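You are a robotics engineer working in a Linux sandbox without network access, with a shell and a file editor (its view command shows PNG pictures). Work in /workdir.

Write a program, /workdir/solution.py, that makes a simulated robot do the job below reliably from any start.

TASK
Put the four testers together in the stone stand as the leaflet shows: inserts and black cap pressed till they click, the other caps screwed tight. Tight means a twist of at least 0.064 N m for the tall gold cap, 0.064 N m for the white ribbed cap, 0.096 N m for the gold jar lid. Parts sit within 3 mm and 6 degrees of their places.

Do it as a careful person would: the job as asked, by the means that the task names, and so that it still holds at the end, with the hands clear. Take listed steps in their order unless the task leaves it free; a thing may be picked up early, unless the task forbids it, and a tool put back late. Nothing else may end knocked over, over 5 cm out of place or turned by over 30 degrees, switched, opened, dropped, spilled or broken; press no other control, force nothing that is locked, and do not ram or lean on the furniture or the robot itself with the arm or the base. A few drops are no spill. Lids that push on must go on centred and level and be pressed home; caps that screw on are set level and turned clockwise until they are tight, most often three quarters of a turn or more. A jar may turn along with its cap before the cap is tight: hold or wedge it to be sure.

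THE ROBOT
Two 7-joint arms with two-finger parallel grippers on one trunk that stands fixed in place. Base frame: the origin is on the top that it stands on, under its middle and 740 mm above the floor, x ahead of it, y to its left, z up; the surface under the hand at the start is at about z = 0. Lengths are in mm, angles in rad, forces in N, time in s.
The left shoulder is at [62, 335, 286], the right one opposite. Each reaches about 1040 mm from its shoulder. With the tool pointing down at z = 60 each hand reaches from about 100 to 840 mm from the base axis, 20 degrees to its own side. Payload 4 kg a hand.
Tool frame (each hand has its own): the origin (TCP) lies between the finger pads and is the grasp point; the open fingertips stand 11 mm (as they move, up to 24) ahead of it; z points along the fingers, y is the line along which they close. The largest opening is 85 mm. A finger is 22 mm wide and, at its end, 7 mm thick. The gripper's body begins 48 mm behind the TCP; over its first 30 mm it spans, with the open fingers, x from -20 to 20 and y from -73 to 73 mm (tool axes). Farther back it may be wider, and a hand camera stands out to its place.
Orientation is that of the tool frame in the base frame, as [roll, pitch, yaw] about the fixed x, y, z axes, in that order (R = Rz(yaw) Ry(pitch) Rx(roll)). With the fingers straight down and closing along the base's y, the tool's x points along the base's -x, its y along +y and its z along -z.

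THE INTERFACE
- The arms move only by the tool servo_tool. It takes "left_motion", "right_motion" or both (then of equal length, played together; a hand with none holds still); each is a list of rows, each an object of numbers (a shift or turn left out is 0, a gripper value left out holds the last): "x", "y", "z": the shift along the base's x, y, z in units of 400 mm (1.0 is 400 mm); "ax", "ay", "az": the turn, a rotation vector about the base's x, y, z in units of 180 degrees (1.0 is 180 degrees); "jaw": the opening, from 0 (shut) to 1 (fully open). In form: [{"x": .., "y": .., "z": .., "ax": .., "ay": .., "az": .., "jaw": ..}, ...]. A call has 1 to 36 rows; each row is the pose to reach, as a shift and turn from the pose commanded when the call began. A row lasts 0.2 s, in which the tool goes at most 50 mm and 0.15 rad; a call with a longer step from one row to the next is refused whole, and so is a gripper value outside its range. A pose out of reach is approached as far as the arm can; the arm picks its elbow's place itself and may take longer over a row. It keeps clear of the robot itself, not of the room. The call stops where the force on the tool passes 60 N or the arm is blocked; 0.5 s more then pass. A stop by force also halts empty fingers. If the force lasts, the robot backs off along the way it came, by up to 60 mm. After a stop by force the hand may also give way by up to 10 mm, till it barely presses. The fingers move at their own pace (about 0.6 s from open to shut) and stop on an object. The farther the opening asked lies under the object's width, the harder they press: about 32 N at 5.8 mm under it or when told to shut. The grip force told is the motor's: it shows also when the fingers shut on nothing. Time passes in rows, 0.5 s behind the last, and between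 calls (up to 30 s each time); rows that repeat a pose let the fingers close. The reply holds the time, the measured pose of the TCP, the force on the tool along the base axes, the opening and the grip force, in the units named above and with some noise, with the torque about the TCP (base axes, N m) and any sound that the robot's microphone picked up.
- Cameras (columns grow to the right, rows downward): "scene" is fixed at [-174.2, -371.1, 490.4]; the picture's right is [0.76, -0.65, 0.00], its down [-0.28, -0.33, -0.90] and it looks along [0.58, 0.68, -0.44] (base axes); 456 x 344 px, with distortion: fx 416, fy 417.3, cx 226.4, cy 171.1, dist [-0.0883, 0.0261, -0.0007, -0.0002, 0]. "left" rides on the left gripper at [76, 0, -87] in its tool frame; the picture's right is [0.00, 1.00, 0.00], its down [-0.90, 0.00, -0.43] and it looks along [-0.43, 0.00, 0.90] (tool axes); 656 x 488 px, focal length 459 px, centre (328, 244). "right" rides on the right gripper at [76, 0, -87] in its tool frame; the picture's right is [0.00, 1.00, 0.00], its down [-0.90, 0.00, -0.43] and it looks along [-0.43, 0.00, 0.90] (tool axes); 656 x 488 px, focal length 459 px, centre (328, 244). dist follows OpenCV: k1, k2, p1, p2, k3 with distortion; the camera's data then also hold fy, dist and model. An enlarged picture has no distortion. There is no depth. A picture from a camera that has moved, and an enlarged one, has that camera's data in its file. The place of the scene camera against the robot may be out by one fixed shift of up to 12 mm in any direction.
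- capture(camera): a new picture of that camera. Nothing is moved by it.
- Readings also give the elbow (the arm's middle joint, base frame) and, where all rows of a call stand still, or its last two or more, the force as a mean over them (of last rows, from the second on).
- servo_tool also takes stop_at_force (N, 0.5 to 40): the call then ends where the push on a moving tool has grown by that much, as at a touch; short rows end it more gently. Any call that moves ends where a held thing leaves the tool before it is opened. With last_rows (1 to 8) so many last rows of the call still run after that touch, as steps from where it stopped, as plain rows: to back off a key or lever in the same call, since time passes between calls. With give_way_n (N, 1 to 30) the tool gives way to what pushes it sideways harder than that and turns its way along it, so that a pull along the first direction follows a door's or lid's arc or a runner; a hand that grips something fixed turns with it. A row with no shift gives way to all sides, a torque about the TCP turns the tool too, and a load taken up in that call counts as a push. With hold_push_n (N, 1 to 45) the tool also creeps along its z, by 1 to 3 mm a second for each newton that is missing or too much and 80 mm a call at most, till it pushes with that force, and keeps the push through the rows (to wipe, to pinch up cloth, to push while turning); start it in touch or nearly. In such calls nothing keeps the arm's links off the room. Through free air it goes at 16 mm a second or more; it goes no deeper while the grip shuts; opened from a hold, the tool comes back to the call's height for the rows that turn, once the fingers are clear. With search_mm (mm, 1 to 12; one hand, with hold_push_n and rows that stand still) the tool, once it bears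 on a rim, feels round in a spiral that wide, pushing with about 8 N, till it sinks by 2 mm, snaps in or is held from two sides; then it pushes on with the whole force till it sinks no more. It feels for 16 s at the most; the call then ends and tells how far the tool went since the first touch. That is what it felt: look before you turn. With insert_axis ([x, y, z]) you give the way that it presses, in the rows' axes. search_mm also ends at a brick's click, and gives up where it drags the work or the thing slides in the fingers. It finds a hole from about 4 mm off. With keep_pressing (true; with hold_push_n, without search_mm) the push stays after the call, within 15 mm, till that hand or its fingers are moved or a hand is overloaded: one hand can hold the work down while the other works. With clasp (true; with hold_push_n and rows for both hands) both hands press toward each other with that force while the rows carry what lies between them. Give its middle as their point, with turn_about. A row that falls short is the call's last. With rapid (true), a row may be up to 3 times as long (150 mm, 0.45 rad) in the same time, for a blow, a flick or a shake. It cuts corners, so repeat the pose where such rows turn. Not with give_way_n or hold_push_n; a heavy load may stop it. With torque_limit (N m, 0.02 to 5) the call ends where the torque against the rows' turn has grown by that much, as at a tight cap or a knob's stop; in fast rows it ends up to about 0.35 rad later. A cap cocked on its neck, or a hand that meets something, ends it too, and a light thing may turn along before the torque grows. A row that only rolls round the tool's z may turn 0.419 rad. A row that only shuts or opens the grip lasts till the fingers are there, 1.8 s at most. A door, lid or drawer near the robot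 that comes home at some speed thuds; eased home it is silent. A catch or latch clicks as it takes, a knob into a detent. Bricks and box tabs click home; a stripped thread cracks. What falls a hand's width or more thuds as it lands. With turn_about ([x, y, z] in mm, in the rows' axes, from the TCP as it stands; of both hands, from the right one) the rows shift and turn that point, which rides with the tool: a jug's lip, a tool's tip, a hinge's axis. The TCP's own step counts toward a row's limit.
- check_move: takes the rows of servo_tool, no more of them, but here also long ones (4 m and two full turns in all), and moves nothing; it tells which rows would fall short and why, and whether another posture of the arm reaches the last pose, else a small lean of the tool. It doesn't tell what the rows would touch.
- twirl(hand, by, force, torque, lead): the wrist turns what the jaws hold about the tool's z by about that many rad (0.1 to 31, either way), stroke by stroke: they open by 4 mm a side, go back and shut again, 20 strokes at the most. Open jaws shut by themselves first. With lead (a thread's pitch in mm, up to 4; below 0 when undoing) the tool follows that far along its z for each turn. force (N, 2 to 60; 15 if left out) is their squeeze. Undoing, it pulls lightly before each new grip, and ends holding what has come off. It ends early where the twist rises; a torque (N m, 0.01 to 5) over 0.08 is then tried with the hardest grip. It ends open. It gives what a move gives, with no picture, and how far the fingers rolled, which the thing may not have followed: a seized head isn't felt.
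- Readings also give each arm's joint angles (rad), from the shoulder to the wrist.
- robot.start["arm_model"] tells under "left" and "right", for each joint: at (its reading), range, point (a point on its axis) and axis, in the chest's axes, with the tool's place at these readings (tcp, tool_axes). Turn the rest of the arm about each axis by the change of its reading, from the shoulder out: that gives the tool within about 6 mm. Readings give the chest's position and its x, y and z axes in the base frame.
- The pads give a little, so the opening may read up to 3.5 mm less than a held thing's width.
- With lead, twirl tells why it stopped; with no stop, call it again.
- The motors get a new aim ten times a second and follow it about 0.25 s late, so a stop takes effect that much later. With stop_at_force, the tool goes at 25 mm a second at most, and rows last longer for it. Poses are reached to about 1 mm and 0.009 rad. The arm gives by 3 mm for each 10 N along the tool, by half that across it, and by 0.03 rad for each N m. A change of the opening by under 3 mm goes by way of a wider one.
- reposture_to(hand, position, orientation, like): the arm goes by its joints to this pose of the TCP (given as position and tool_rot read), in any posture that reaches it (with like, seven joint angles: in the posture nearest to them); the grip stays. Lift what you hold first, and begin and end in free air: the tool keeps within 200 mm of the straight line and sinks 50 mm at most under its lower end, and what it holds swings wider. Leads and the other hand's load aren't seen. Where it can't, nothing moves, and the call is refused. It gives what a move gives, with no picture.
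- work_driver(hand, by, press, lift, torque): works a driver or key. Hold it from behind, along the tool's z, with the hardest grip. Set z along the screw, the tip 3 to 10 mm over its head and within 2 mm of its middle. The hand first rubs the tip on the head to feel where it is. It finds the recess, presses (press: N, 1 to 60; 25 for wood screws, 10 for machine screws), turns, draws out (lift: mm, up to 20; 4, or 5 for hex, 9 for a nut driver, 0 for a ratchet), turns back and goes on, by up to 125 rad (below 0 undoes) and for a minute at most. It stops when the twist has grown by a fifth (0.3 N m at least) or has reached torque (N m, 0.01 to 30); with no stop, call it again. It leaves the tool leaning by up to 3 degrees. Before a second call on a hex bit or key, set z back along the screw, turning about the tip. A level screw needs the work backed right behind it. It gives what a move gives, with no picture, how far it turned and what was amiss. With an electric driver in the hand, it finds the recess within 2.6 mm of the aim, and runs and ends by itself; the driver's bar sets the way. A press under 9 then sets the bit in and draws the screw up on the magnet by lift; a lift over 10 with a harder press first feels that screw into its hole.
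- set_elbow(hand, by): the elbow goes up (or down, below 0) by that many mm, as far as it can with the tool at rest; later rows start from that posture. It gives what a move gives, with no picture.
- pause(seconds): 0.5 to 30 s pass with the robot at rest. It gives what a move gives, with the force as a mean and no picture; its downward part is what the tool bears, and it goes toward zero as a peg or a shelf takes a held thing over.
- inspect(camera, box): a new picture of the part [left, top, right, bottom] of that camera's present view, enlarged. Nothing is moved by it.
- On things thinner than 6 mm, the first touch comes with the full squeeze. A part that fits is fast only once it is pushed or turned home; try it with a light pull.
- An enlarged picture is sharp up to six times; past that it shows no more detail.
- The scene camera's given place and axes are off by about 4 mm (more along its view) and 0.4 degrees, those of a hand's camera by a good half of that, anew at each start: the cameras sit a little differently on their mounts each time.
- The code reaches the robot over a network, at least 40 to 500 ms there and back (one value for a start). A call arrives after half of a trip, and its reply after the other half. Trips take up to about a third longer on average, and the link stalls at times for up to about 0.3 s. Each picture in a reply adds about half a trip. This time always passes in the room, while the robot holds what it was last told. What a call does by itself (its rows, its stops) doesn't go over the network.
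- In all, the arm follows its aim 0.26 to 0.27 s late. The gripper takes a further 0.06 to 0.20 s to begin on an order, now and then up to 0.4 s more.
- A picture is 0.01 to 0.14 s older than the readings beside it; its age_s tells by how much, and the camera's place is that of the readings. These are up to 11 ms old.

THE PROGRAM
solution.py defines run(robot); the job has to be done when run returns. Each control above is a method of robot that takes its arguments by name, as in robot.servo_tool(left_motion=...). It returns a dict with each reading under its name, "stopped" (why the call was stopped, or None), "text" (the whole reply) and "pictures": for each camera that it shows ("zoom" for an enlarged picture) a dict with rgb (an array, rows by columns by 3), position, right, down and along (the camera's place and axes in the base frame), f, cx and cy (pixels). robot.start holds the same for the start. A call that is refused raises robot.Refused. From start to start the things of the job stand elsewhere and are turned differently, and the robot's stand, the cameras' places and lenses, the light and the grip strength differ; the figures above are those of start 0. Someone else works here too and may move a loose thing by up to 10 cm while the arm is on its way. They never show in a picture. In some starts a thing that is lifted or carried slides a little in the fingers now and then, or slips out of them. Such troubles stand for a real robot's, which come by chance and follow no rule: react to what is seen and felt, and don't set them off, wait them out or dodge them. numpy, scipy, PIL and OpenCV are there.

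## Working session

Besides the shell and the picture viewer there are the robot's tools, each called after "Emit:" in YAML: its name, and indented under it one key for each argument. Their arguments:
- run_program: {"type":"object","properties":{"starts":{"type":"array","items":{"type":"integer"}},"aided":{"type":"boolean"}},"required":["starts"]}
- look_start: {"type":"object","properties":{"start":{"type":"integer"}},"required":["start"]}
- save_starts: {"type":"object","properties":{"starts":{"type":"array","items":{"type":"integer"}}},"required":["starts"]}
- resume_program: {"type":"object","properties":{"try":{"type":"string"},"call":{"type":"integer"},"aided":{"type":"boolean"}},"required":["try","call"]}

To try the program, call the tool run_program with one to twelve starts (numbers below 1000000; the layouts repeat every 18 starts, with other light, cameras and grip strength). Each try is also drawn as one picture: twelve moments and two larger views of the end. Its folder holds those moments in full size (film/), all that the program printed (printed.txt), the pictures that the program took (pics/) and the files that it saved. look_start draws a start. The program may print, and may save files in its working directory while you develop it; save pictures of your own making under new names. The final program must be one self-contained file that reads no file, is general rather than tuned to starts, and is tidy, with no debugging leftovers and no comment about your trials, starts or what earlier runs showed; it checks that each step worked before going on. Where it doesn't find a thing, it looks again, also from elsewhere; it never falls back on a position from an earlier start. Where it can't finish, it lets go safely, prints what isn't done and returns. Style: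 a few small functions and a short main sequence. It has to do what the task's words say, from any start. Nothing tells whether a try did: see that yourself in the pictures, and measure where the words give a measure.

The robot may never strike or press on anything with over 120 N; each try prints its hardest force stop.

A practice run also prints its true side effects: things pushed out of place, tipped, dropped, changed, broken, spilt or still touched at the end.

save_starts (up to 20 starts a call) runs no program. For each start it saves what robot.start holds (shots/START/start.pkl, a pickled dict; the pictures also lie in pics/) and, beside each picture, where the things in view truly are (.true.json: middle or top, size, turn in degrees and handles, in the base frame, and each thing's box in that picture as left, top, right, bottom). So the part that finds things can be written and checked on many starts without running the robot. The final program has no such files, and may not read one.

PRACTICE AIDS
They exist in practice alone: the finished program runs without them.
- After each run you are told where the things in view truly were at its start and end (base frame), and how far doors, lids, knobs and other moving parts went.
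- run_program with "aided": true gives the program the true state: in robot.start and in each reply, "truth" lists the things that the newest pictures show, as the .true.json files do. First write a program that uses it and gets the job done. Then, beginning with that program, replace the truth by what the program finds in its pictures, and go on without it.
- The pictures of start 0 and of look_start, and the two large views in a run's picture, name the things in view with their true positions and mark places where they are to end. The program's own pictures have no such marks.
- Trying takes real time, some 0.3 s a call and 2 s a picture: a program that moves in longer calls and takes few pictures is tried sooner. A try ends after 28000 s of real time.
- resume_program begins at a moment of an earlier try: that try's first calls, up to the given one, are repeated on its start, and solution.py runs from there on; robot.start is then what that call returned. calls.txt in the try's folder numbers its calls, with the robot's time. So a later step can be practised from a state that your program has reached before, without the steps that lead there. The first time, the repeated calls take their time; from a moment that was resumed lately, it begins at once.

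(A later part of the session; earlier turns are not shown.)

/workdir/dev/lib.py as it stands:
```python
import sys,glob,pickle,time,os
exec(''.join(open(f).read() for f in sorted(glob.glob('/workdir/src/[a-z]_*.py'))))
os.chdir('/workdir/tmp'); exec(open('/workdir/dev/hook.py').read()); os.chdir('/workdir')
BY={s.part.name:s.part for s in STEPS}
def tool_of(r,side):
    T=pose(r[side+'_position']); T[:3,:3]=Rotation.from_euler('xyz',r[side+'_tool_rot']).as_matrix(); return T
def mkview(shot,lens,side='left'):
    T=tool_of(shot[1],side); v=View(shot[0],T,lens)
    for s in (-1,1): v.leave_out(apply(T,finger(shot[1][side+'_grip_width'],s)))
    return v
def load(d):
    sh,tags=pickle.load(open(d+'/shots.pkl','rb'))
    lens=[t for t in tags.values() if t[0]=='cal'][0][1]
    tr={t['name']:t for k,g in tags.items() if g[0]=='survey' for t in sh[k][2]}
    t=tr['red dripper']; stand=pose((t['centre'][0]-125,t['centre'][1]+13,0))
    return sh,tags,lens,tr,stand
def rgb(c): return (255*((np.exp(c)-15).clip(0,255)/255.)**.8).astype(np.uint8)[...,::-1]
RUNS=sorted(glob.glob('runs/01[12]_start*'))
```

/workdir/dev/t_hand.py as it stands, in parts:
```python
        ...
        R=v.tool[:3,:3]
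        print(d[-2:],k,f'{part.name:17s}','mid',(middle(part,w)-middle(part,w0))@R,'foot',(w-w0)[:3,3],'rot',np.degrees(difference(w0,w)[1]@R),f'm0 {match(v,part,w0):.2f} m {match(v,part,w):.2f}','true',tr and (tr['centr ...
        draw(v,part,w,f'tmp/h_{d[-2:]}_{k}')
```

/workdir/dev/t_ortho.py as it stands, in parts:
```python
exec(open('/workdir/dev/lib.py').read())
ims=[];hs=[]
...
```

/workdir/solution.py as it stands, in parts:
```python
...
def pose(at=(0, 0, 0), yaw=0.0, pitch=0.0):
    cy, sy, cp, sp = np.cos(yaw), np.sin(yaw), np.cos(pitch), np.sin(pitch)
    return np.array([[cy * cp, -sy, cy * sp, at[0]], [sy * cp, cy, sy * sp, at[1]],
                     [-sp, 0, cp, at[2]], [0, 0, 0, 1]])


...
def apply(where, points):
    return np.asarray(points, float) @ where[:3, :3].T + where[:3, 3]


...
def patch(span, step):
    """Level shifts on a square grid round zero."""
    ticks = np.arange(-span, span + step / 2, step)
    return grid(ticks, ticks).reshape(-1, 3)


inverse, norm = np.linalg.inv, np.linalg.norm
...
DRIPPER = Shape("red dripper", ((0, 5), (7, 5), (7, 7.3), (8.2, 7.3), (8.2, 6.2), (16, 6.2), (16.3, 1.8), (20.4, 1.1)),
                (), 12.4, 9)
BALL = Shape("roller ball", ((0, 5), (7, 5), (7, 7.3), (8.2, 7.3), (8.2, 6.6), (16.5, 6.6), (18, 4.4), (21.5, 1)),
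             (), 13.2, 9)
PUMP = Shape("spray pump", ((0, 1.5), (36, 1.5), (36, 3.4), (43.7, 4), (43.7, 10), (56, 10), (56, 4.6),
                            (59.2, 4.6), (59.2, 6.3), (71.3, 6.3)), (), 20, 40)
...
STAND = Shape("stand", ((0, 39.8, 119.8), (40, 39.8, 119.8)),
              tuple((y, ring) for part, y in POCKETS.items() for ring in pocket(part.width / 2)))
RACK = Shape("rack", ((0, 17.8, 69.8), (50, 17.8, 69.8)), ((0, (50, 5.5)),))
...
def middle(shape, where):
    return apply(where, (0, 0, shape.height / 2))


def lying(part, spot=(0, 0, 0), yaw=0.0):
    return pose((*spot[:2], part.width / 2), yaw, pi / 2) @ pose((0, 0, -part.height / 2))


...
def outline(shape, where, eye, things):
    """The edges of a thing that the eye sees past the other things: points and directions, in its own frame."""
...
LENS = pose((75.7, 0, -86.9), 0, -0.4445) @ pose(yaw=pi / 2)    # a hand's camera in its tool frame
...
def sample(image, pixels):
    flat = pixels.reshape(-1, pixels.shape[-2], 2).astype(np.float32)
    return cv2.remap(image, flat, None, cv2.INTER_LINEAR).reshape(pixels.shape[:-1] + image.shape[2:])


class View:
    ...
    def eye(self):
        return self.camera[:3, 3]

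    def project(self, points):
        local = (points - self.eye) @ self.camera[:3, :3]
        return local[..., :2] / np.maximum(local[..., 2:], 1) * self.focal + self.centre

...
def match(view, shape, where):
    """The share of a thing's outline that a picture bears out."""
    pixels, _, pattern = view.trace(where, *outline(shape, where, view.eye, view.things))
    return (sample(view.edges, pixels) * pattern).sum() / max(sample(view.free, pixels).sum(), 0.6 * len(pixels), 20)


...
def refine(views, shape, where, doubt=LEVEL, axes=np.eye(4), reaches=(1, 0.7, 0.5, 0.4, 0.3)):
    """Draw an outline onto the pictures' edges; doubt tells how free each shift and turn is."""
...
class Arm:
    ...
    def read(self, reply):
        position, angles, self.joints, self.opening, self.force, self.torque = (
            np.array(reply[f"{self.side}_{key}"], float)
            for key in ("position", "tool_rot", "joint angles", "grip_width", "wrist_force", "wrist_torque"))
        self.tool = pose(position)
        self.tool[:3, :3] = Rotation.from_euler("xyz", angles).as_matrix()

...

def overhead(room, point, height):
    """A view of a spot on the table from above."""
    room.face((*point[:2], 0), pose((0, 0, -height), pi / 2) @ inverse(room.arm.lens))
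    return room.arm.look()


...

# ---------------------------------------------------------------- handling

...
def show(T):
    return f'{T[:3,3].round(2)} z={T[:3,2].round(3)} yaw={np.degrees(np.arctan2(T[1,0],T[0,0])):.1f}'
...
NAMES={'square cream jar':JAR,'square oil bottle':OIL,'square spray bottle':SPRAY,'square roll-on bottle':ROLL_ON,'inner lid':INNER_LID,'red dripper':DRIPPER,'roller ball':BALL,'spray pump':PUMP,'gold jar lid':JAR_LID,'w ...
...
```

View /workdir/tmp/m.png

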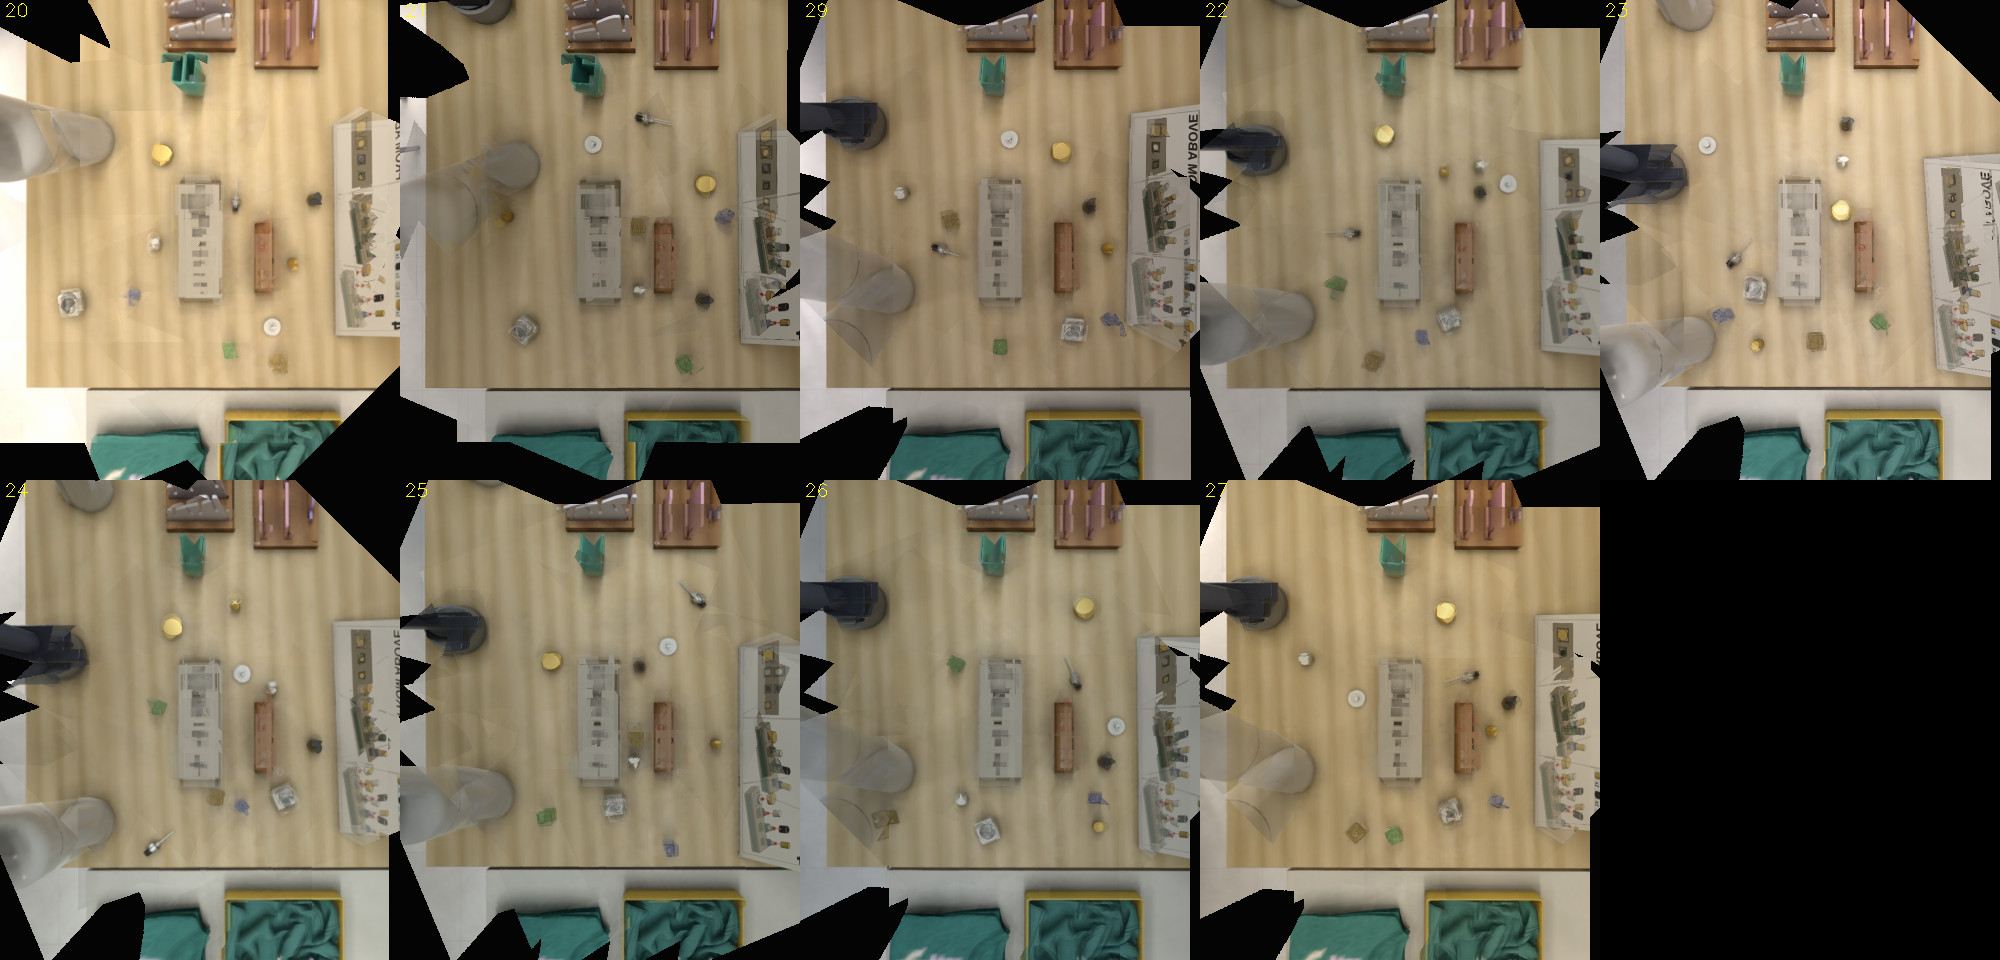

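View /workdir/tmp/m2.png

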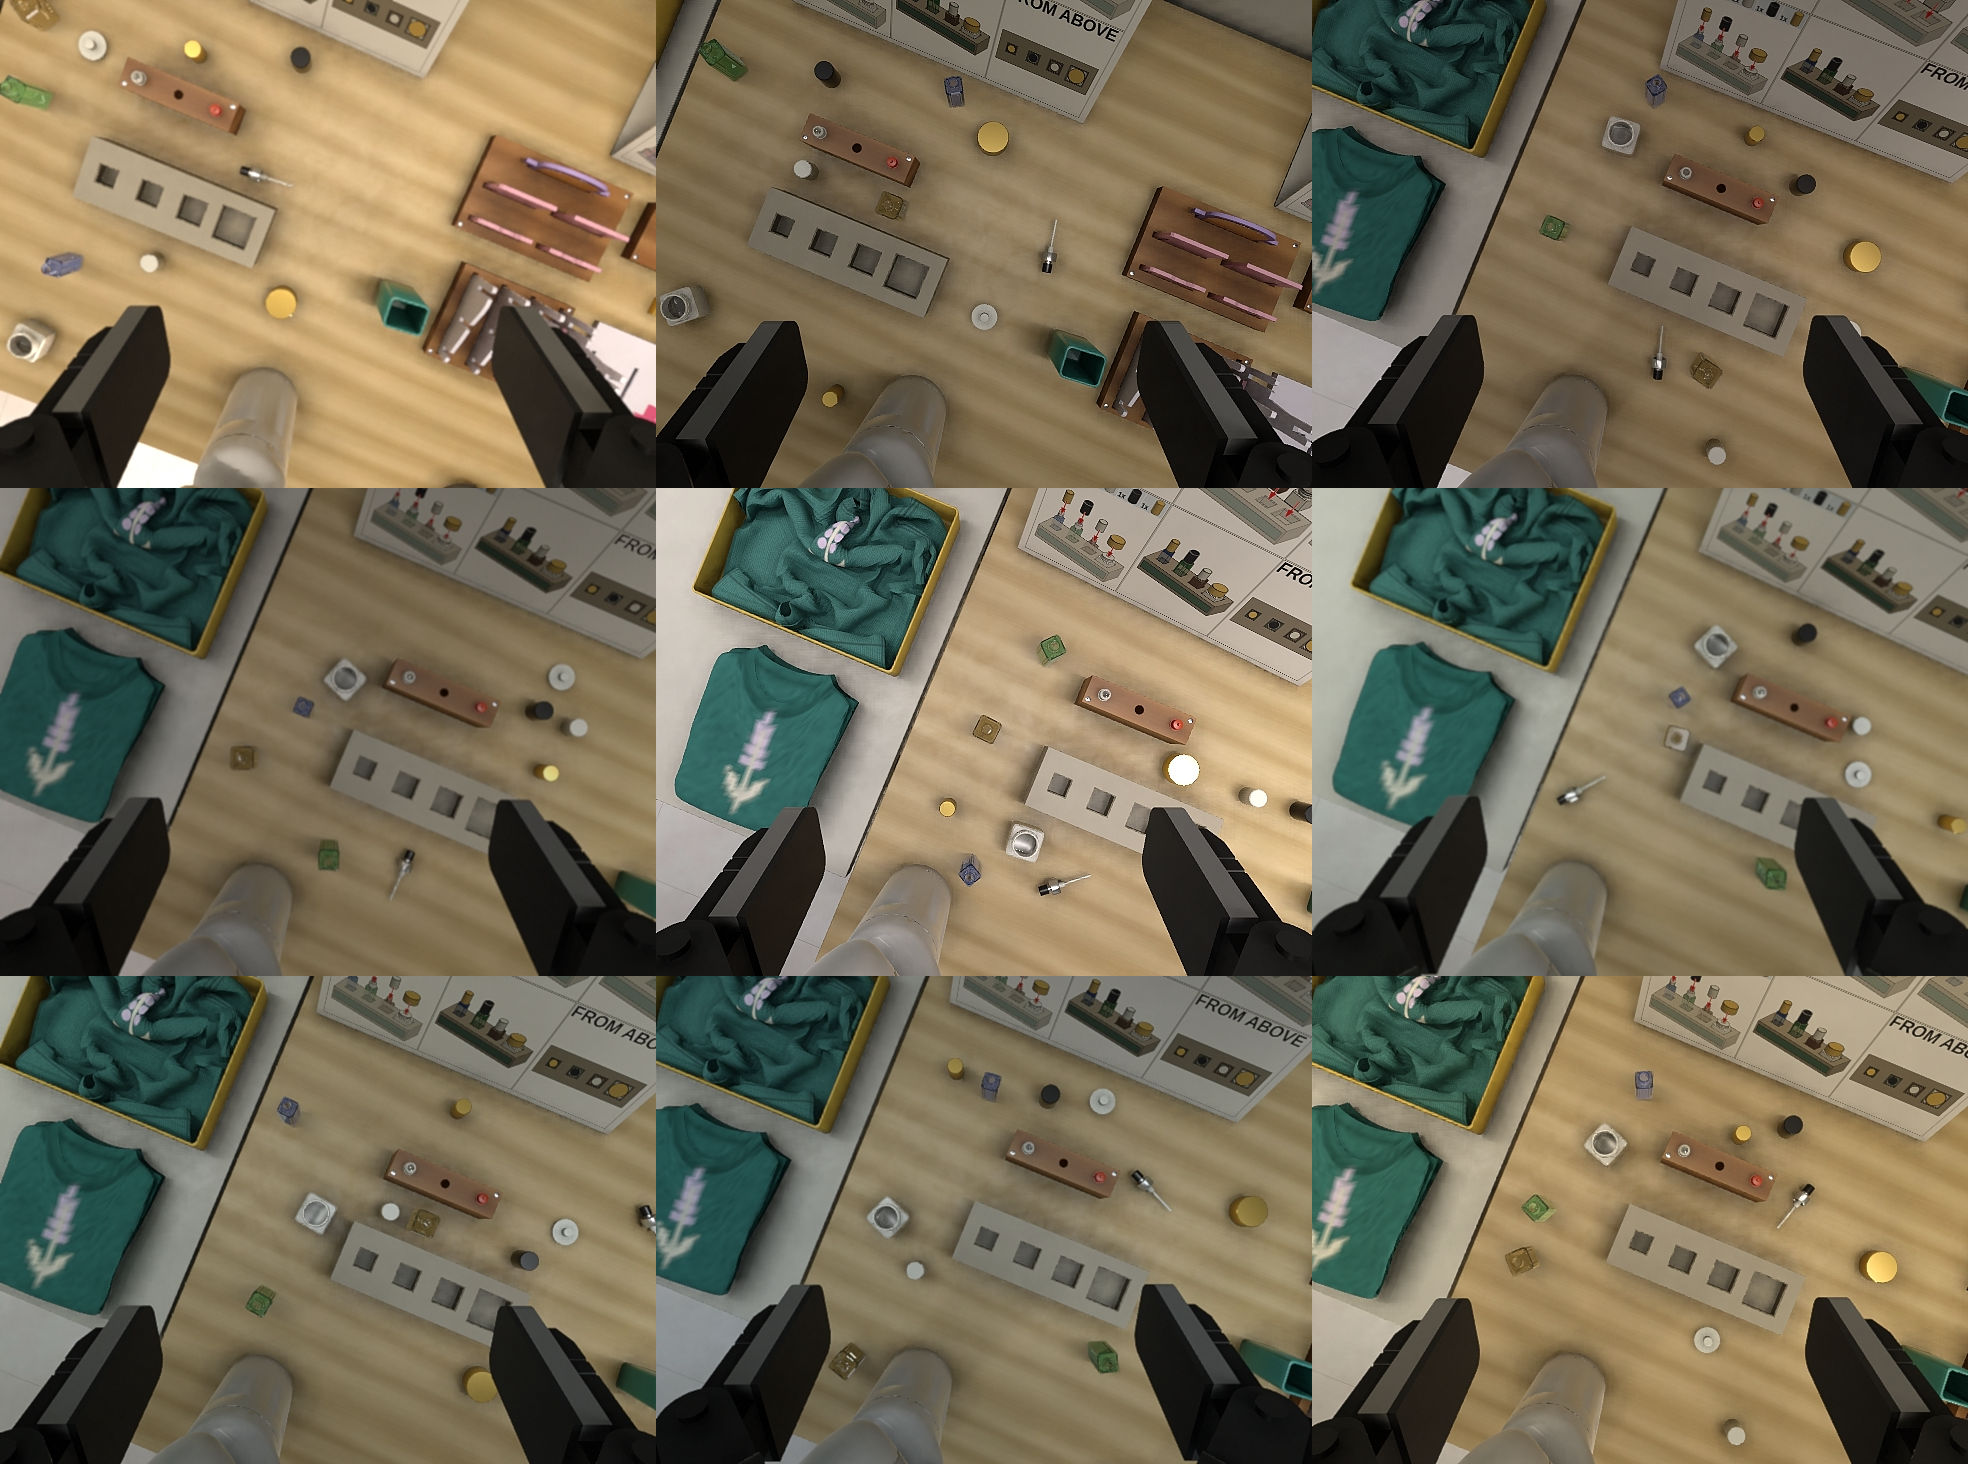

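```bash
cd /workdir; cat > src/e_find.py <<'E'
# ---------------------------------------------------------------- finding things

class Layers:
    """The edges of several views, laid onto level layers over the table, in cells of a given size."""

    def __init__(self, views, cell):
        eyes = np.array([view.eye for view in views])
        self.views, self.cell, self.made = views, cell, {}
        self.corner = (eyes[:, :2] - 0.7 * eyes[:, 2:]).min(0)
        self.size = (((eyes[:, :2] + 0.7 * eyes[:, 2:]).max(0) - self.corner) / cell).astype(int)
        self.fields = []
        for view in views:
            edges = cv2.GaussianBlur(view.edges, (0, 0), 0.5 * cell * view.focal / view.eye[2]) @ (1, -1j)
            edges *= np.exp(2j * np.arctan2(view.camera[1, 0], view.camera[0, 0]))
            self.fields.append(np.dstack([edges.real, edges.imag, view.free]).astype(np.float32))

    def layer(self, height):
        if height not in self.made:
            total = 0
            for view, field in zip(self.views, self.fields):
                x, y, z = view.camera[:3, :3].T @ np.c_[self.cell * np.eye(3, 2), np.r_[self.corner, height] - view.eye]
                warp = np.array([view.focal * x + view.centre[0] * z, view.focal * y + view.centre[1] * z, z])
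                total += cv2.warpPerspective(field, warp, self.size, flags=cv2.INTER_LINEAR | cv2.WARP_INVERSE_MAP)
            self.made[height] = np.pad(total.T[:2] / total.T[2].clip(min(len(self.views), 2)), ((0, 0), (40, 40), (40, 40)))
        return self.made[height]

    def likely(self, shape, guesses, count):
        """The places, each a guess shifted over the table, where a thing's outline from above fits best."""
        scores = np.zeros((len(guesses), *self.size), np.float32)
        for score, where in zip(scores, guesses):
            points, along = outline(shape, where, (0, 0, 3000), {})
            skip = len(points) // 70 + 1
            points, along = apply(where, points[::skip]), along[::skip] @ where[:2, :3].T @ (1, 1j)
            for (x, y, z), pattern in zip((points / self.cell).round().astype(int), -along ** 2 / len(along)):
                first, second = self.layer(z * self.cell)[:, 40 + x:, 40 + y:][:, :self.size[0], :self.size[1]]
                score += np.float32(pattern.real) * first + np.float32(pattern.imag) * second
        best = scores.max(0)
        for _ in range(count):
            x, y = np.unravel_index(best.argmax(), best.shape)
            yield pose((*self.corner + self.cell * np.array([x, y]), 0)) @ guesses[scores[:, x, y].argmax()]
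            cv2.circle(best, (int(y), int(x)), 6, -1, -1)


E
git -C /workdir status >/dev/null 2>&1 || true
python3 - <<'E'
s=open('/workdir/runs/012_start22/solution.py').read()
i=s.index('def overhead('); j=s.index('# ---------------------------------------------------------------- handling')
open('/workdir/src/e_find.py','a').write(s[i:j])
E
cat > dev/t_loc.py <<'E'
exec(open('/workdir/dev/lib.py').read())
def seeing(views,shape,where):
    return [v for v in views if sample(v.free,v.project(middle(shape,where))[None])[0]>.5]
def tint(views,shape,where,table):
    out=[]
    for v in views:
        pts=outline(shape,where,v.eye,{})[0]; c=np.array([0,0,shape.height/2])
        px=v.project(apply(where,c+(pts-c)*.7)); out.append(np.median(sample(v.colour,px),0))
    c=np.median(out,0)-table
    return np.array([c.mean(),c[0]-c[2],c[1]-(c[0]+c[2])/2])
for d in RUNS[:int(sys.argv[1])]:
    sh,tags,lens,tr,stand=load(d); print('==',d)
    t0=time.time()
    v=mkview(sh[[k for k,t in tags.items() if t[0]=='high'][0]],LENS)
    L=Layers([v],4)
    for w in L.likely(STAND,[pose(yaw=a) for a in np.radians(np.arange(0,360,3))],3):
        w2=refine([v],STAND,w,reaches=(4,3,2,1.5)); print('stand',show(w),show(w2),f'{match(v,STAND,w2):.2f}',(w2-stand)[:2,3])
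    print(time.time()-t0); t0=time.time()
    views=[mkview(sh[k],lens) for k,t in tags.items() if t[0]=='survey']
    table=np.median([sample(v.colour,v.project(patch(200,10)+stand[:3,3]))[sample(v.free,v.project(patch(200,10)+stand[:3,3]))>.99].__array__().T.tolist().__class__ and np.median(v.colour[100:300,200:450].reshape(-1,3),0) for v in views],0)
    L=Layers(views,2)
    for name,part in [('rack',RACK)]+list(NAMES.items()):
        if part is RACK: g=[pose(yaw=a) for a in np.radians(np.arange(0,180,4))]
        elif part is PUMP: g=[lying(part,yaw=a) for a in np.radians(np.arange(0,360,10))]
        elif part.square: g=[pose(yaw=a) for a in np.radians(np.arange(0,90,10))]
        else: g=[pose((0,0,43*(part in (BALL,DRIPPER))))]
        T=tr.get(name); c=stand[:3,3]+(125,35,25) if part is RACK else T and np.array(T['centre'])
        res=[]
        for w in L.likely(part,g,5):
            vs=seeing(views,part,w)
            if not vs: continue
            w=refine(vs,part,w,reaches=(3,2,1.5,1)); ms=[match(v,part,w) for v in vs]
            res.append((np.mean(ms),len(vs),(middle(part,w)-c)[:2] if c is not None else middle(part,w)[:2],tint(vs,part,w,table)))
        print(f'{part.name:17s}',' | '.join(f'{m:.2f} n{n} {e.round(1) if norm(e)<9 else "X"} {t if i==0 or norm(e)<9 else ""}' for i,(m,n,e,t) in enumerate(res)))
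    print(time.time()-t0)
E
export OMP_NUM_THREADS=1; python3 dev/t_loc.py 9
```

```text
== runs/011_start20
stand [277.77 529.04   0.  ] z=[0. 0. 1.] yaw=0.0 [279.41 529.84   0.  ] z=[ 0. -0.  1.] yaw=-0.1 0.88 [ 3.41 -0.16]
stand [281.77 593.04   0.  ] z=[0. 0. 1.] yaw=177.0 [282.27 591.75   0.  ] z=[-0. -0.  1.] yaw=176.2 0.36 [ 6.27 61.75]
stand [277.77 473.04   0.  ] z=[0. 0. 1.] yaw=-3.0 [278.76 474.32   0.  ] z=[-0.  0.  1.] yaw=-0.5 0.44 [  2.76 -55.68]
2.8356893062591553
rack              0.80 n6 [ 0.3 -0.1] [-0.36  0.18 -0.06] | 0.47 n2 X  | 0.49 n2 X  | 0.31 n2 X  | 0.42 n2 X 
cream jar         0.60 n3 [-0.4  0.6] [-0.16 -0.28 -0.06] | 0.49 n6 X  | 0.36 n4 X  | 0.29 n7 X  | 0.40 n3 X 
oil bottle        0.34 n7 X [-0.37 -0.23 -0.04] | 0.51 n8 X  | 0.38 n3 X  | 0.53 n4 [ 0.1 -0.1] [-0.4   0.25  0.08] | 0.37 n3 X 
spray bottle      0.59 n5 [ 0.7 -0.2] [-0.34 -0.13  0.25] | 0.37 n4 X  | 0.40 n2 X  | 0.38 n2 X  | 0.31 n3 X 
roll-on bottle    0.59 n4 [-0.1 -0.5] [-0.22 -0.49 -0.14] | 0.40 n5 X  | 0.33 n6 X  | 0.31 n6 X  | 0.34 n2 X 
inner lid         0.81 n6 [0.3 0.3] [ 0.25 -0.31 -0.05] | 0.44 n3 X  | 0.50 n3 X  | 0.37 n5 X  | 0.29 n4 X 
red dripper       0.63 n4 X [ 0.01 -0.3  -0.05] | 0.58 n6 [ 0.3 -0.3] [-0.54  0.65 -0.36] | 0.46 n2 X  | 0.30 n6 X  | 0.32 n2 X 
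roller ball       0.67 n4 [ 0.3 -0.1] [ 0.02 -0.3  -0.05] | 0.54 n6 X  | 0.44 n2 X  | 0.31 n2 X  | 0.29 n6 X 
spray pump        0.25 n3 X [-0.62 -0.68  0.23] | 0.20 n2 X  | 0.22 n2 X  | 0.17 n2 X  | 0.28 n4 [-0.6 -1.4] [-0.07 -0.21 -0.03]
gold jar lid      0.83 n5 [ 0.7 -0.5] [0.07 0.33 0.14] | 0.47 n3 X  | 0.47 n3 X  | 0.41 n6 X  | 0.38 n6 X 
white ribbed cap  0.80 n3 X [-0.91 -0.29 -0.05] | 0.76 n6 [0.5 0.1] [ 0.28 -0.31 -0.05] | 0.71 n6 X  | 0.40 n3 X  | 0.39 n6 X 
black cap         0.91 n3 [0.1 0.1] [-0.9  -0.29 -0.05] | 0.60 n6 X  | 0.47 n3 X  | 0.39 n6 X  | 0.43 n4 X 
tall gold cap     0.84 n6 [ 0.4 -0.1] [-0.01  0.3   0.16] | 0.61 n3 X  | 0.58 n6 X  | 0.27 n3 X  | 0.36 n6 X 
20.619642972946167
== runs/011_start21
stand [224.7  487.11   0.  ] z=[0. 0. 1.] yaw=0.0 [225.36 485.57   0.  ] z=[-0. -0.  1.] yaw=0.1 0.84 [-0.64  5.57]
stand [224.7  551.11   0.  ] z=[0. 0. 1.] yaw=180.0 [225.09 550.86   0.  ] z=[-0. -0.  1.] yaw=-179.9 0.38 [-0.91 70.86]
stand [212.7  235.11   0.  ] z=[0. 0. 1.] yaw=-3.0 [211.76 235.37   0.  ] z=[0. 0. 1.] yaw=-0.9 0.29 [ -14.24 -244.63]
2.996450185775757
rack              0.79 n7 [-0.1  0.6] [-0.4   0.15 -0.07] | 0.41 n2 X  | 0.43 n2 X  | 0.31 n2 X  | 0.48 n7 X 
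cream jar         0.72 n4 [-0.  1.] [-0.19 -0.23 -0.05] | 0.43 n6 X  | 0.32 n4 X  | 0.33 n2 X  | 0.27 n7 X 
oil bottle        0.62 n6 [0.8 0.2] [-0.59  0.28  0.08] | 0.47 n8 X  | 0.37 n4 X  | 0.28 n7 X  | 0.38 n3 X 
spray bottle      0.65 n3 [0.3 0.6] [-0.48 -0.13  0.25] | 0.37 n2 X  | 0.32 n3 X  | 0.30 n6 X  | 0.27 n2 X 
roll-on bottle    0.64 n3 [-0.1  0.5] [-0.43 -0.49 -0.14] | 0.50 n3 X  | 0.35 n5 X  | 0.32 n6 X  | 0.23 n6 X 
inner lid         0.79 n5 [ 0.8 -0.1] [ 0.34 -0.3  -0.05] | 0.45 n4 X  | 0.32 n4 X  | 0.33 n4 X  | 0.36 n2 X 
red dripper       0.64 n4 X [-0.19 -0.24 -0.04] | 0.62 n6 [0.1 0.3] [-0.84  0.92 -0.45] | 0.32 n7 X  | 0.36 n2 X  | 0.29 n2 X 
roller ball       0.73 n4 [-0.2  0.8] [-0.15 -0.23 -0.03] | 0.60 n6 X  | 0.40 n2 X  | 0.29 n2 X  | 0.31 n7 X 
spray pump        0.53 n3 [0.9 0.1] [-0.01 -0.2  -0.05] | 0.20 n2 X  | 0.27 n2 X  | 0.14 n2 X  | 0.20 n2 X 
gold jar lid      0.84 n4 [-0.   0.9] [0.07 0.37 0.14] | 0.49 n4 X  | 0.32 n5 X  | 0.37 n4 X  | 0.29 n6 X 
white ribbed cap  0.72 n4 X [-1.01 -0.34 -0.07] | 0.83 n5 [-0.2  0.7] [ 0.28 -0.3  -0.05] | 0.70 n4 X  | 0.39 n4 X  | 0.28 n7 X 
black cap         0.91 n4 [-0.2  0.8] [-1.   -0.33 -0.07] | 0.56 n5 X  | 0.47 n4 X  | 0.43 n4 X  | 0.29 n6 X 
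tall gold cap     0.78 n4 [-0.4  0.5] [-0.36  0.49  0.17] | 0.61 n5 X  | 0.48 n4 X  | 0.38 n4 X  | 0.22 n2 X 
22.65315294265747
== runs/011_start29
stand [274.15 228.18   0.  ] z=[0. 0. 1.] yaw=0.0 [275.08 228.35   0.  ] z=[-0.  0.  1.] yaw=-0.1 0.89 [-0.92 -1.65]
stand [274.15 176.18   0.  ] z=[0. 0. 1.] yaw=0.0 [274.89 174.3   -0.  ] z=[-0.  0.  1.] yaw=-0.1 0.40 [ -1.11 -55.7 ]
stand [274.15 292.18   0.  ] z=[0. 0. 1.] yaw=180.0 [275.18 291.12   0.  ] z=[-0.  0.  1.] yaw=179.8 0.37 [-0.82 61.12]
2.559924602508545
rack              0.85 n5 [-0.1 -0. ] [-0.36  0.22 -0.05] | 0.32 n2 X  | 0.30 n2 X  | 0.54 n5 X  | 0.48 n5 X 
cream jar         0.74 n3 [0.4 0. ] [-0.2  -0.26 -0.05] | 0.37 n5 X  | 0.34 n5 X  | 0.39 n2 X  | 0.28 n7 X 
oil bottle        0.61 n4 [-0.6  0.1] [-0.47  0.26  0.08] | 0.47 n7 X  | 0.27 n7 X  | 0.37 n5 X  | 0.33 n3 X 
spray bottle      0.63 n5 [0.3 0.3] [-0.45 -0.14  0.25] | 0.38 n3 X  | 0.35 n2 X  | 0.32 n4 X  | 0.32 n2 X 
roll-on bottle    0.53 n5 X [-0.49 -0.1   0.26] | 0.63 n3 [ 0.4 -0.1] [-0.43 -0.52 -0.13] | 0.39 n5 X  | 0.31 n2 X  | 0.30 n6 X 
inner lid         0.77 n5 [-0.2 -0.6] [ 0.42 -0.3  -0.05] | 0.37 n5 X  | 0.32 n5 X  | 0.30 n3 X  | 0.35 n6 X 
red dripper       0.64 n5 X [-0.14 -0.23 -0.05] | 0.64 n6 [ 0.1 -0.4] [-0.84  0.9  -0.46] | 0.41 n5 X  | 0.36 n2 X  | 0.50 n1 X 
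roller ball       0.71 n5 [0.1 0. ] [-0.14 -0.24 -0.04] | 0.58 n6 X  | 0.29 n2 X  | 0.37 n5 X  | 0.55 n1 X 
spray pump        0.51 n5 [0.  0.2] [-0.06 -0.17 -0.01] | 0.32 n2 X  | 0.27 n2 X  | 0.15 n2 X  | 0.24 n2 X 
gold jar lid      0.85 n5 [ 0.2 -0.8] [0.13 0.36 0.13] | 0.50 n3 X  | 0.29 n5 X  | 0.32 n5 X  | 0.35 n2 X 
white ribbed cap  0.81 n5 [-0.3  0.1] [ 0.27 -0.29 -0.04] | 0.74 n6 X  | 0.64 n5 X  | 0.35 n5 X  | 0.28 n3 X 
black cap         0.88 n6 [ 0.4 -0.2] [-1.   -0.3  -0.07] | 0.61 n5 X  | 0.44 n4 X  | 0.36 n3 X  | 0.38 n5 X 
tall gold cap     0.75 n5 [-0.3 -0.3] [-0.32  0.46  0.17] | 0.56 n5 X  | 0.56 n6 X  | 0.23 n3 X  | 0.33 n3 X 
21.49324321746826
== runs/012_start22
stand [274.33 180.84   0.  ] z=[0. 0. 1.] yaw=0.0 [275.44 179.92  -0.  ] z=[0. 0. 1.] yaw=-0.3 0.90 [-0.56 -0.08]
stand [274.33 244.84   0.  ] z=[0. 0. 1.] yaw=180.0 [275.86 243.8    0.  ] z=[-0.  0.  1.] yaw=179.5 0.33 [-0.14 63.8 ]
stand [606.33 124.84   0.  ] z=[0. 0. 1.] yaw=171.0 [605.98 124.92  -0.  ] z=[ 0. -0.  1.] yaw=170.8 0.26 [329.98 -55.08]
2.680098056793213
rack              0.78 n5 [ 0.6 -0.3] [-0.33  0.17 -0.05] | 0.30 n2 X  | 0.47 n1 X  | 0.24 n3 X  | 0.40 n5 X 
cream jar         0.70 n4 [ 0.9 -0.3] [-0.07 -0.26 -0.04] | 0.46 n5 X  | 0.32 n6 X  | 0.28 n8 X  | 0.39 n3 X 
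oil bottle        0.56 n3 [1.  0.3] [-0.52  0.29  0.09] | 0.31 n8 X  | 0.47 n6 X  | 0.38 n4 X  | 0.28 n5 X 
spray bottle      0.62 n4 [0.9 1. ] [-0.5  -0.08  0.24] | 0.39 n5 X  | 0.28 n2 X  | 0.36 n3 X  | 0.35 n2 X 
roll-on bottle    0.58 n5 [0.3 1. ] [-0.35 -0.46 -0.1 ] | 0.46 n4 X  | 0.37 n5 X  | 0.28 n6 X  | 0.21 n4 X 
inner lid         0.76 n5 [ 0.3 -0.4] [ 0.3  -0.27 -0.03] | 0.38 n5 X  | 0.32 n4 X  | 0.35 n6 X  | 0.32 n5 X 
red dripper       0.57 n5 X [-0.07 -0.23 -0.03] | 0.49 n6 [ 1.  -0.2] [-0.54  0.6  -0.28] | 0.37 n5 X  | 0.35 n2 X  | 0.50 n1 X 
roller ball       0.65 n5 [ 1.3 -0.7] [-0.06 -0.2  -0.05] | 0.48 n6 X  | 0.32 n5 X  | 0.39 n2 X  | 0.55 n1 X 
spray pump        0.41 n5 [-0.2  0.5] [-0.05 -0.16 -0.05] | 0.21 n2 X  | 0.29 n2 X  | 0.21 n2 X  | 0.24 n2 X 
gold jar lid      0.85 n6 [0.2 0.7] [0.13 0.2  0.07] | 0.49 n4 X  | 0.32 n5 X  | 0.33 n6 X  | 0.38 n3 X 
white ribbed cap  0.75 n5 [ 0.5 -0.8] [ 0.37 -0.27 -0.03] | 0.75 n5 X  | 0.60 n6 X  | 0.36 n4 X  | 0.41 n5 X 
black cap         0.82 n5 [ 0.8 -0.1] [-0.93 -0.26 -0.05] | 0.61 n5 X  | 0.45 n4 X  | 0.46 n6 X  | 0.43 n5 X 
tall gold cap     0.72 n6 [ 1.2 -0.8] [0.07 0.34 0.14] | 0.56 n5 X  | 0.58 n5 X  | 0.29 n4 X  | 0.33 n2 X 
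22.553905248641968
== runs/012_start23
stand [273.1  127.77   0.  ] z=[0. 0. 1.] yaw=-3.0 [275.04 127.81   0.  ] z=[-0.  0.  1.] yaw=-0.1 0.84 [-0.96 -2.19]
stand [429.1  495.77   0.  ] z=[0. 0. 1.] yaw=-87.0 [428.44 494.72  -0.  ] z=[0. 0. 1.] yaw=-88.2 0.25 [152.44 364.72]
stand [277.1  191.77   0.  ] z=[0. 0. 1.] yaw=177.0 [275.25 191.05  -0.  ] z=[-0. -0.  1.] yaw=179.6 0.34 [-0.75 61.05]
2.6782643795013428
rack              0.77 n6 [ 0.1 -1.6] [-0.33  0.16 -0.06] | 0.32 n3 X  | 0.22 n3 X  | 0.26 n2 X  | 0.43 n6 X 
cream jar         0.72 n4 [ 0.4 -1.2] [-0.17 -0.23 -0.04] | 0.42 n6 X  | 0.30 n6 X  | 0.38 n2 X  | 0.28 n8 X 
oil bottle        0.59 n5 [ 0.3 -1.2] [-0.49  0.28  0.08] | 0.49 n6 X  | 0.34 n6 X  | 0.43 n3 X  | 0.38 n4 X 
spray bottle      0.70 n3 [ 0.6 -1. ] [-0.43 -0.11  0.24] | 0.29 n3 X  | 0.37 n3 X  | 0.22 n3 X  | 0.30 n2 X 
roll-on bottle    0.53 n3 X [-0.45 -0.11  0.25] | 0.60 n3 [ 0.9 -1.5] [-0.46 -0.49 -0.13] | 0.33 n5 X  | 0.28 n6 X  | 0.19 n3 X 
inner lid         0.79 n3 [-2.1 -2. ] [ 0.2  -0.27 -0.04] | 0.41 n4 X  | 0.36 n3 X  | 0.33 n3 X  | 0.34 n5 X 
red dripper       0.57 n6 [ 0.7 -1.7] [-0.75  0.79 -0.32] | 0.53 n5 X  | 0.43 n2 X  | 0.40 n2 X  | 0.33 n6 X 
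roller ball       0.62 n5 [ 0.6 -1.5] [-0.19 -0.21 -0.04] | 0.55 n6 X  | 0.41 n2 X  | 0.46 n2 X  | 0.33 n6 X 
spray pump        0.53 n4 [ 0.5 -1.7] [-0.16 -0.18 -0.03] | 0.24 n2 X  | 0.23 n2 X  | 0.17 n2 X  | 0.25 n3 X 
gold jar lid      0.79 n8 [-0.2 -1.8] [0.28 0.12 0.13] | 0.50 n4 X  | 0.28 n3 X  | 0.34 n6 X  | 0.32 n5 X 
white ribbed cap  0.84 n5 [ 0.1 -1.9] [ 0.42 -0.29 -0.04] | 0.77 n5 X  | 0.76 n2 X  | 0.34 n4 X  | 0.35 n3 X 
black cap         0.86 n5 [-0.5 -1.9] [-0.56 -0.3  -0.07] | 0.60 n5 X  | 0.51 n2 X  | 0.36 n4 X  | 0.38 n3 X 
tall gold cap     0.78 n2 [ 0.5 -1.4] [-0.03  0.34  0.14] | 0.58 n5 X  | 0.60 n5 X  | 0.33 n4 X  | 0.30 n6 X 
21.441502332687378
== runs/012_start24
stand [277.14 131.86   0.  ] z=[0. 0. 1.] yaw=-3.0 [278.95 132.08   0.  ] z=[-0.  0.  1.] yaw=-0.3 0.79 [2.95 2.08]
stand [433.14 491.86   0.  ] z=[0. 0. 1.] yaw=-93.0 [433.93 491.84  -0.  ] z=[0. 0. 1.] yaw=-92.6 0.26 [157.93 361.84]
stand [277.14 195.86   0.  ] z=[0. 0. 1.] yaw=-177.0 [276.69 195.25  -0.  ] z=[-0. -0.  1.] yaw=-177.5 0.27 [ 0.69 65.25]
2.6038970947265625
rack              0.79 n6 [-0.2 -0.4] [-0.35  0.17 -0.06] | 0.47 n2 X  | 0.46 n2 X  | 0.35 n2 X  | 0.43 n6 X 
cream jar         0.71 n4 [ 0.4 -0.4] [-0.13 -0.27 -0.05] | 0.45 n6 X  | 0.33 n5 X  | 0.29 n6 X  | 0.36 n2 X 
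oil bottle        0.58 n5 [-0.5 -0.4] [-0.46  0.27  0.07] | 0.35 n6 X  | 0.49 n6 X  | 0.36 n4 X  | 0.28 n6 X 
spray bottle      0.61 n6 [ 0.1 -0.6] [-0.44 -0.11  0.23] | 0.33 n4 X  | 0.27 n3 X  | 0.32 n2 X  | 0.14 n2 X 
roll-on bottle    0.58 n4 [ 0.2 -1.1] [-0.37 -0.53 -0.12] | 0.44 n6 X  | 0.38 n5 X  | 0.28 n2 X  | 0.32 n2 X 
inner lid         0.80 n8 [ 0.1 -1.1] [ 0.3  -0.31 -0.05] | 0.44 n3 X  | 0.32 n4 X  | 0.34 n5 X  | 0.26 n5 X 
red dripper       0.57 n5 X [-0.01 -0.25 -0.04] | 0.57 n6 [-0.1 -0.8] [-0.51  0.5  -0.31] | 0.45 n2 X  | 0.34 n6 X  | 0.37 n2 X 
roller ball       0.63 n5 [ 0.1 -0.8] [-0.03 -0.27 -0.05] | 0.47 n2 X  | 0.56 n6 X  | 0.31 n6 X  | 0.37 n2 X 
spray pump        0.47 n3 [ 0.8 -0.2] [ 0.02 -0.22 -0.02] | 0.17 n2 X  | 0.17 n3 X  | 0.25 n2 X  | 0.31 n2 X 
gold jar lid      0.87 n5 [-0.2 -0.7] [0.23 0.3  0.12] | 0.48 n4 X  | 0.37 n8 X  | 0.36 n6 X  | 0.33 n3 X 
white ribbed cap  0.79 n3 X [-0.83 -0.33 -0.07] | 0.75 n5 [-0.1 -1. ] [ 0.29 -0.3  -0.05] | 0.67 n5 X  | 0.41 n4 X  | 0.39 n4 X 
black cap         0.88 n3 [-0.5 -0.7] [-0.82 -0.32 -0.07] | 0.54 n5 X  | 0.49 n4 X  | 0.45 n4 X  | 0.46 n5 X 
tall gold cap     0.82 n5 [-0.4 -0.5] [0.12 0.32 0.12] | 0.58 n5 X  | 0.56 n3 X  | 0.37 n4 X  | 0.32 n6 X 
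22.212963104248047
== runs/012_start25
stand [274.07 176.45   0.  ] z=[0. 0. 1.] yaw=0.0 [272.2  176.92   0.  ] z=[0. 0. 1.] yaw=-0.0 0.91 [-3.8  -3.08]
stand [274.07 240.45   0.  ] z=[0. 0. 1.] yaw=177.0 [274.43 241.41   0.  ] z=[-0.  0.  1.] yaw=176.0 0.29 [-1.57 61.41]
stand [426.07 540.45   0.  ] z=[0. 0. 1.] yaw=-93.0 [425.97 540.4   -0.  ] z=[ 0. -0.  1.] yaw=-93.6 0.29 [149.97 360.4 ]
2.572007656097412
rack              0.83 n5 [-0.5 -1.2] [-0.32  0.12 -0.07] | 0.29 n2 X  | 0.29 n2 X  | 0.29 n3 X  | 0.48 n2 X 
cream jar         0.73 n6 [-0.3 -1.5] [-0.17 -0.27 -0.04] | 0.43 n6 X  | 0.32 n7 X  | 0.26 n8 X  | 0.37 n3 X 
oil bottle        0.51 n5 X [-0.4  -0.24 -0.04] | 0.31 n8 X  | 0.55 n5 [ 0.2 -1.4] [-0.5   0.24  0.08] | 0.37 n5 X  | 0.43 n2 X 
spray bottle      0.58 n2 [-0.2 -1.8] [-0.42 -0.08  0.21] | 0.35 n2 X  | 0.19 n3 X  | 0.24 n3 X  | 0.30 n5 X 
roll-on bottle    0.55 n2 [-1.5 -1.5] [-0.33 -0.47 -0.12] | 0.47 n2 X  | 0.41 n5 X  | 0.32 n6 X  | 0.31 n5 X 
inner lid         0.81 n5 [-0.2 -1.8] [ 0.33 -0.3  -0.05] | 0.39 n8 X  | 0.33 n6 X  | 0.33 n5 X  | 0.33 n3 X 
red dripper       0.60 n6 [-0.4 -0.9] [-0.69  0.7  -0.35] | 0.58 n5 X  | 0.32 n5 X  | 0.27 n2 X  | 0.37 n2 X 
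roller ball       0.67 n5 [-0.4 -1.2] [-0.11 -0.26 -0.05] | 0.60 n6 X  | 0.32 n5 X  | 0.43 n2 X  | 0.40 n2 X 
spray pump        0.52 n3 [-1.4 -1.6] [-0.02 -0.18 -0.06] | 0.26 n2 X  | 0.21 n2 X  | 0.26 n2 X  | 0.24 n2 X 
gold jar lid      0.85 n7 [-1.5 -0.7] [0.02 0.37 0.13] | 0.50 n6 X  | 0.37 n5 X  | 0.35 n6 X  | 0.31 n6 X 
white ribbed cap  0.82 n5 [-0.7 -1.3] [ 0.31 -0.3  -0.05] | 0.68 n7 X  | 0.67 n3 X  | 0.39 n5 X  | 0.40 n2 X 
black cap         0.83 n7 [-1.3 -1.1] [-0.93 -0.02 -0.03] | 0.59 n5 X  | 0.50 n3 X  | 0.45 n2 X  | 0.42 n6 X 
tall gold cap     0.84 n3 [-0.3 -1. ] [-0.08  0.39  0.15] | 0.64 n5 X  | 0.52 n7 X  | 0.38 n2 X  | 0.36 n5 X 
22.054700136184692
== runs/012_start26
stand [277.52 231.23   0.  ] z=[0. 0. 1.] yaw=0.0 [279.04 231.7   -0.  ] z=[-0. -0.  1.] yaw=0.2 0.84 [3.04 1.7 ]
stand [281.52 295.23   0.  ] z=[0. 0. 1.] yaw=177.0 [280.97 294.59  -0.  ] z=[0. 0. 1.] yaw=176.4 0.32 [ 4.97 64.59]
stand [277.52 179.23   0.  ] z=[0. 0. 1.] yaw=0.0 [277.95 177.76   0.  ] z=[-0.  0.  1.] yaw=0.3 0.36 [  1.95 -52.24]
2.7570838928222656
rack              0.84 n5 [ 0.1 -0.1] [-0.35  0.17 -0.09] | 0.33 n2 X  | 0.32 n2 X  | 0.47 n5 X  | 0.32 n2 X 
cream jar         0.78 n3 [0.7 0.1] [-0.07 -0.28 -0.06] | 0.38 n5 X  | 0.32 n4 X  | 0.27 n7 X  | 0.36 n2 X 
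oil bottle        0.48 n6 X [-0.43 -0.21 -0.05] | 0.31 n7 X  | 0.33 n3 X  | 0.45 n2 [ 0.5 -1.6] [-0.56  0.26  0.06] | 0.40 n2 X 
spray bottle      0.68 n4 [ 0.1 -0.5] [-0.44 -0.11  0.22] | 0.36 n2 X  | 0.36 n2 X  | 0.30 n5 X  | 0.18 n2 X 
roll-on bottle    0.59 n2 [ 1.  -0.4] [-0.41 -0.52 -0.15] | 0.50 n4 X  | 0.41 n5 X  | 0.31 n2 X  | 0.31 n6 X 
inner lid         0.80 n5 [ 0.6 -0.6] [ 0.23 -0.28 -0.05] | 0.47 n4 X  | 0.48 n4 X  | 0.40 n4 X  | 0.29 n4 X 
red dripper       0.64 n5 X [-0.14 -0.24 -0.05] | 0.62 n6 [ 0.2 -0.2] [-0.59  0.6  -0.31] | 0.45 n5 X  | 0.38 n2 X  | 0.25 n3 X 
roller ball       0.73 n5 [ 0.1 -0.2] [-0.08 -0.26 -0.04] | 0.60 n6 X  | 0.39 n5 X  | 0.38 n2 X  | 0.28 n3 X 
spray pump        0.34 n2 X [-0.44  0.37  0.13] | 0.34 n2 X  | 0.31 n2 X  | 0.15 n2 X  | 0.48 n7 [ 0.  -0.5] [-0.15 -0.14 -0.03]
gold jar lid      0.89 n4 [ 0.5 -1. ] [0.11 0.34 0.13] | 0.51 n3 X  | 0.36 n5 X  | 0.45 n4 X  | 0.32 n5 X 
white ribbed cap  0.74 n4 X [-1.02 -0.29 -0.07] | 0.77 n4 [0.1 0.1] [ 0.24 -0.28 -0.05] | 0.70 n2 X  | 0.44 n2 X  | 0.38 n4 X 
black cap         0.90 n4 [ 0.3 -0.1] [-1.02 -0.29 -0.06] | 0.59 n4 X  | 0.48 n2 X  | 0.47 n3 X  | 0.47 n2 X 
tall gold cap     0.86 n2 [ 1.  -0.2] [-0.02  0.39  0.15] | 0.56 n4 X  | 0.57 n4 X  | 0.38 n4 X  | 0.47 n2 X 
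20.753211736679077
== runs/012_start27
stand [273.77 228.42   0.  ] z=[0. 0. 1.] yaw=0.0 [274.   229.33  -0.  ] z=[ 0. -0.  1.] yaw=0.2 0.85 [-2.   -0.67]
stand [273.77 176.42   0.  ] z=[0. 0. 1.] yaw=0.0 [273.77 175.24   0.  ] z=[ 0. -0.  1.] yaw=-0.0 0.41 [ -2.23 -54.76]
stand [273.77 292.42   0.  ] z=[0. 0. 1.] yaw=180.0 [273.72 292.12  -0.  ] z=[0. 0. 1.] yaw=-179.9 0.37 [-2.28 62.12]
3.0750083923339844
rack              0.85 n5 [0.4 0.5] [-0.33  0.19 -0.06] | 0.34 n2 X  | 0.32 n2 X  | 0.51 n2 X  | 0.49 n1 X 
cream jar         0.72 n3 [0.8 0.3] [-0.24 -0.25 -0.05] | 0.34 n5 X  | 0.28 n7 X  | 0.32 n5 X  | 0.39 n2 X 
oil bottle        0.65 n2 [-0.4 -0. ] [-0.4   0.25  0.07] | 0.48 n6 X  | 0.31 n7 X  | 0.40 n4 X  | 0.37 n3 X 
spray bottle      0.63 n4 [-0.2  0.2] [-0.32 -0.14  0.24] | 0.46 n2 X  | 0.38 n2 X  | 0.34 n2 X  | 0.21 n3 X 
roll-on bottle    0.65 n2 [0.7 1. ] [-0.32 -0.51 -0.14] | 0.48 n4 X  | 0.38 n5 X  | 0.40 n2 X  | 0.32 n6 X 
inner lid         0.85 n4 [0.7 0.1] [ 0.27 -0.29 -0.04] | 0.51 n2 X  | 0.36 n5 X  | 0.39 n4 X  | 0.37 n5 X 
red dripper       0.63 n4 X [-0.   -0.25 -0.04] | 0.60 n6 [0.6 0.2] [-0.65  0.88 -0.36] | 0.35 n5 X  | 0.31 n2 X  | 0.27 n2 X 
roller ball       0.72 n4 [0.3 0.1] [ 0.   -0.25 -0.05] | 0.57 n6 X  | 0.30 n5 X  | 0.39 n2 X  | 0.30 n2 X 
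spray pump        0.41 n7 [0.9 1.6] [-0.16 -0.1  -0.05] | 0.32 n2 X  | 0.30 n2 X  | 0.27 n2 X  | 0.20 n2 X 
gold jar lid      0.87 n5 [0.5 0.1] [0.35 0.19 0.12] | 0.46 n3 X  | 0.41 n4 X  | 0.33 n5 X  | 0.39 n2 X 
white ribbed cap  0.72 n5 X [-1.   -0.22 -0.05] | 0.78 n5 [ 1.1 -0.8] [ 0.26 -0.3  -0.04] | 0.68 n5 X  | 0.40 n3 X  | 0.31 n4 X 
black cap         0.85 n5 [1.1 0.2] [-0.99 -0.25 -0.08] | 0.60 n5 X  | 0.45 n3 X  | 0.42 n5 X  | 0.49 n2 X 
tall gold cap     0.78 n5 [1.1 0.1] [-0.14  0.44  0.17] | 0.49 n5 X  | 0.54 n5 X  | 0.35 n3 X  | 0.32 n4 X 
20.73587131500244
```

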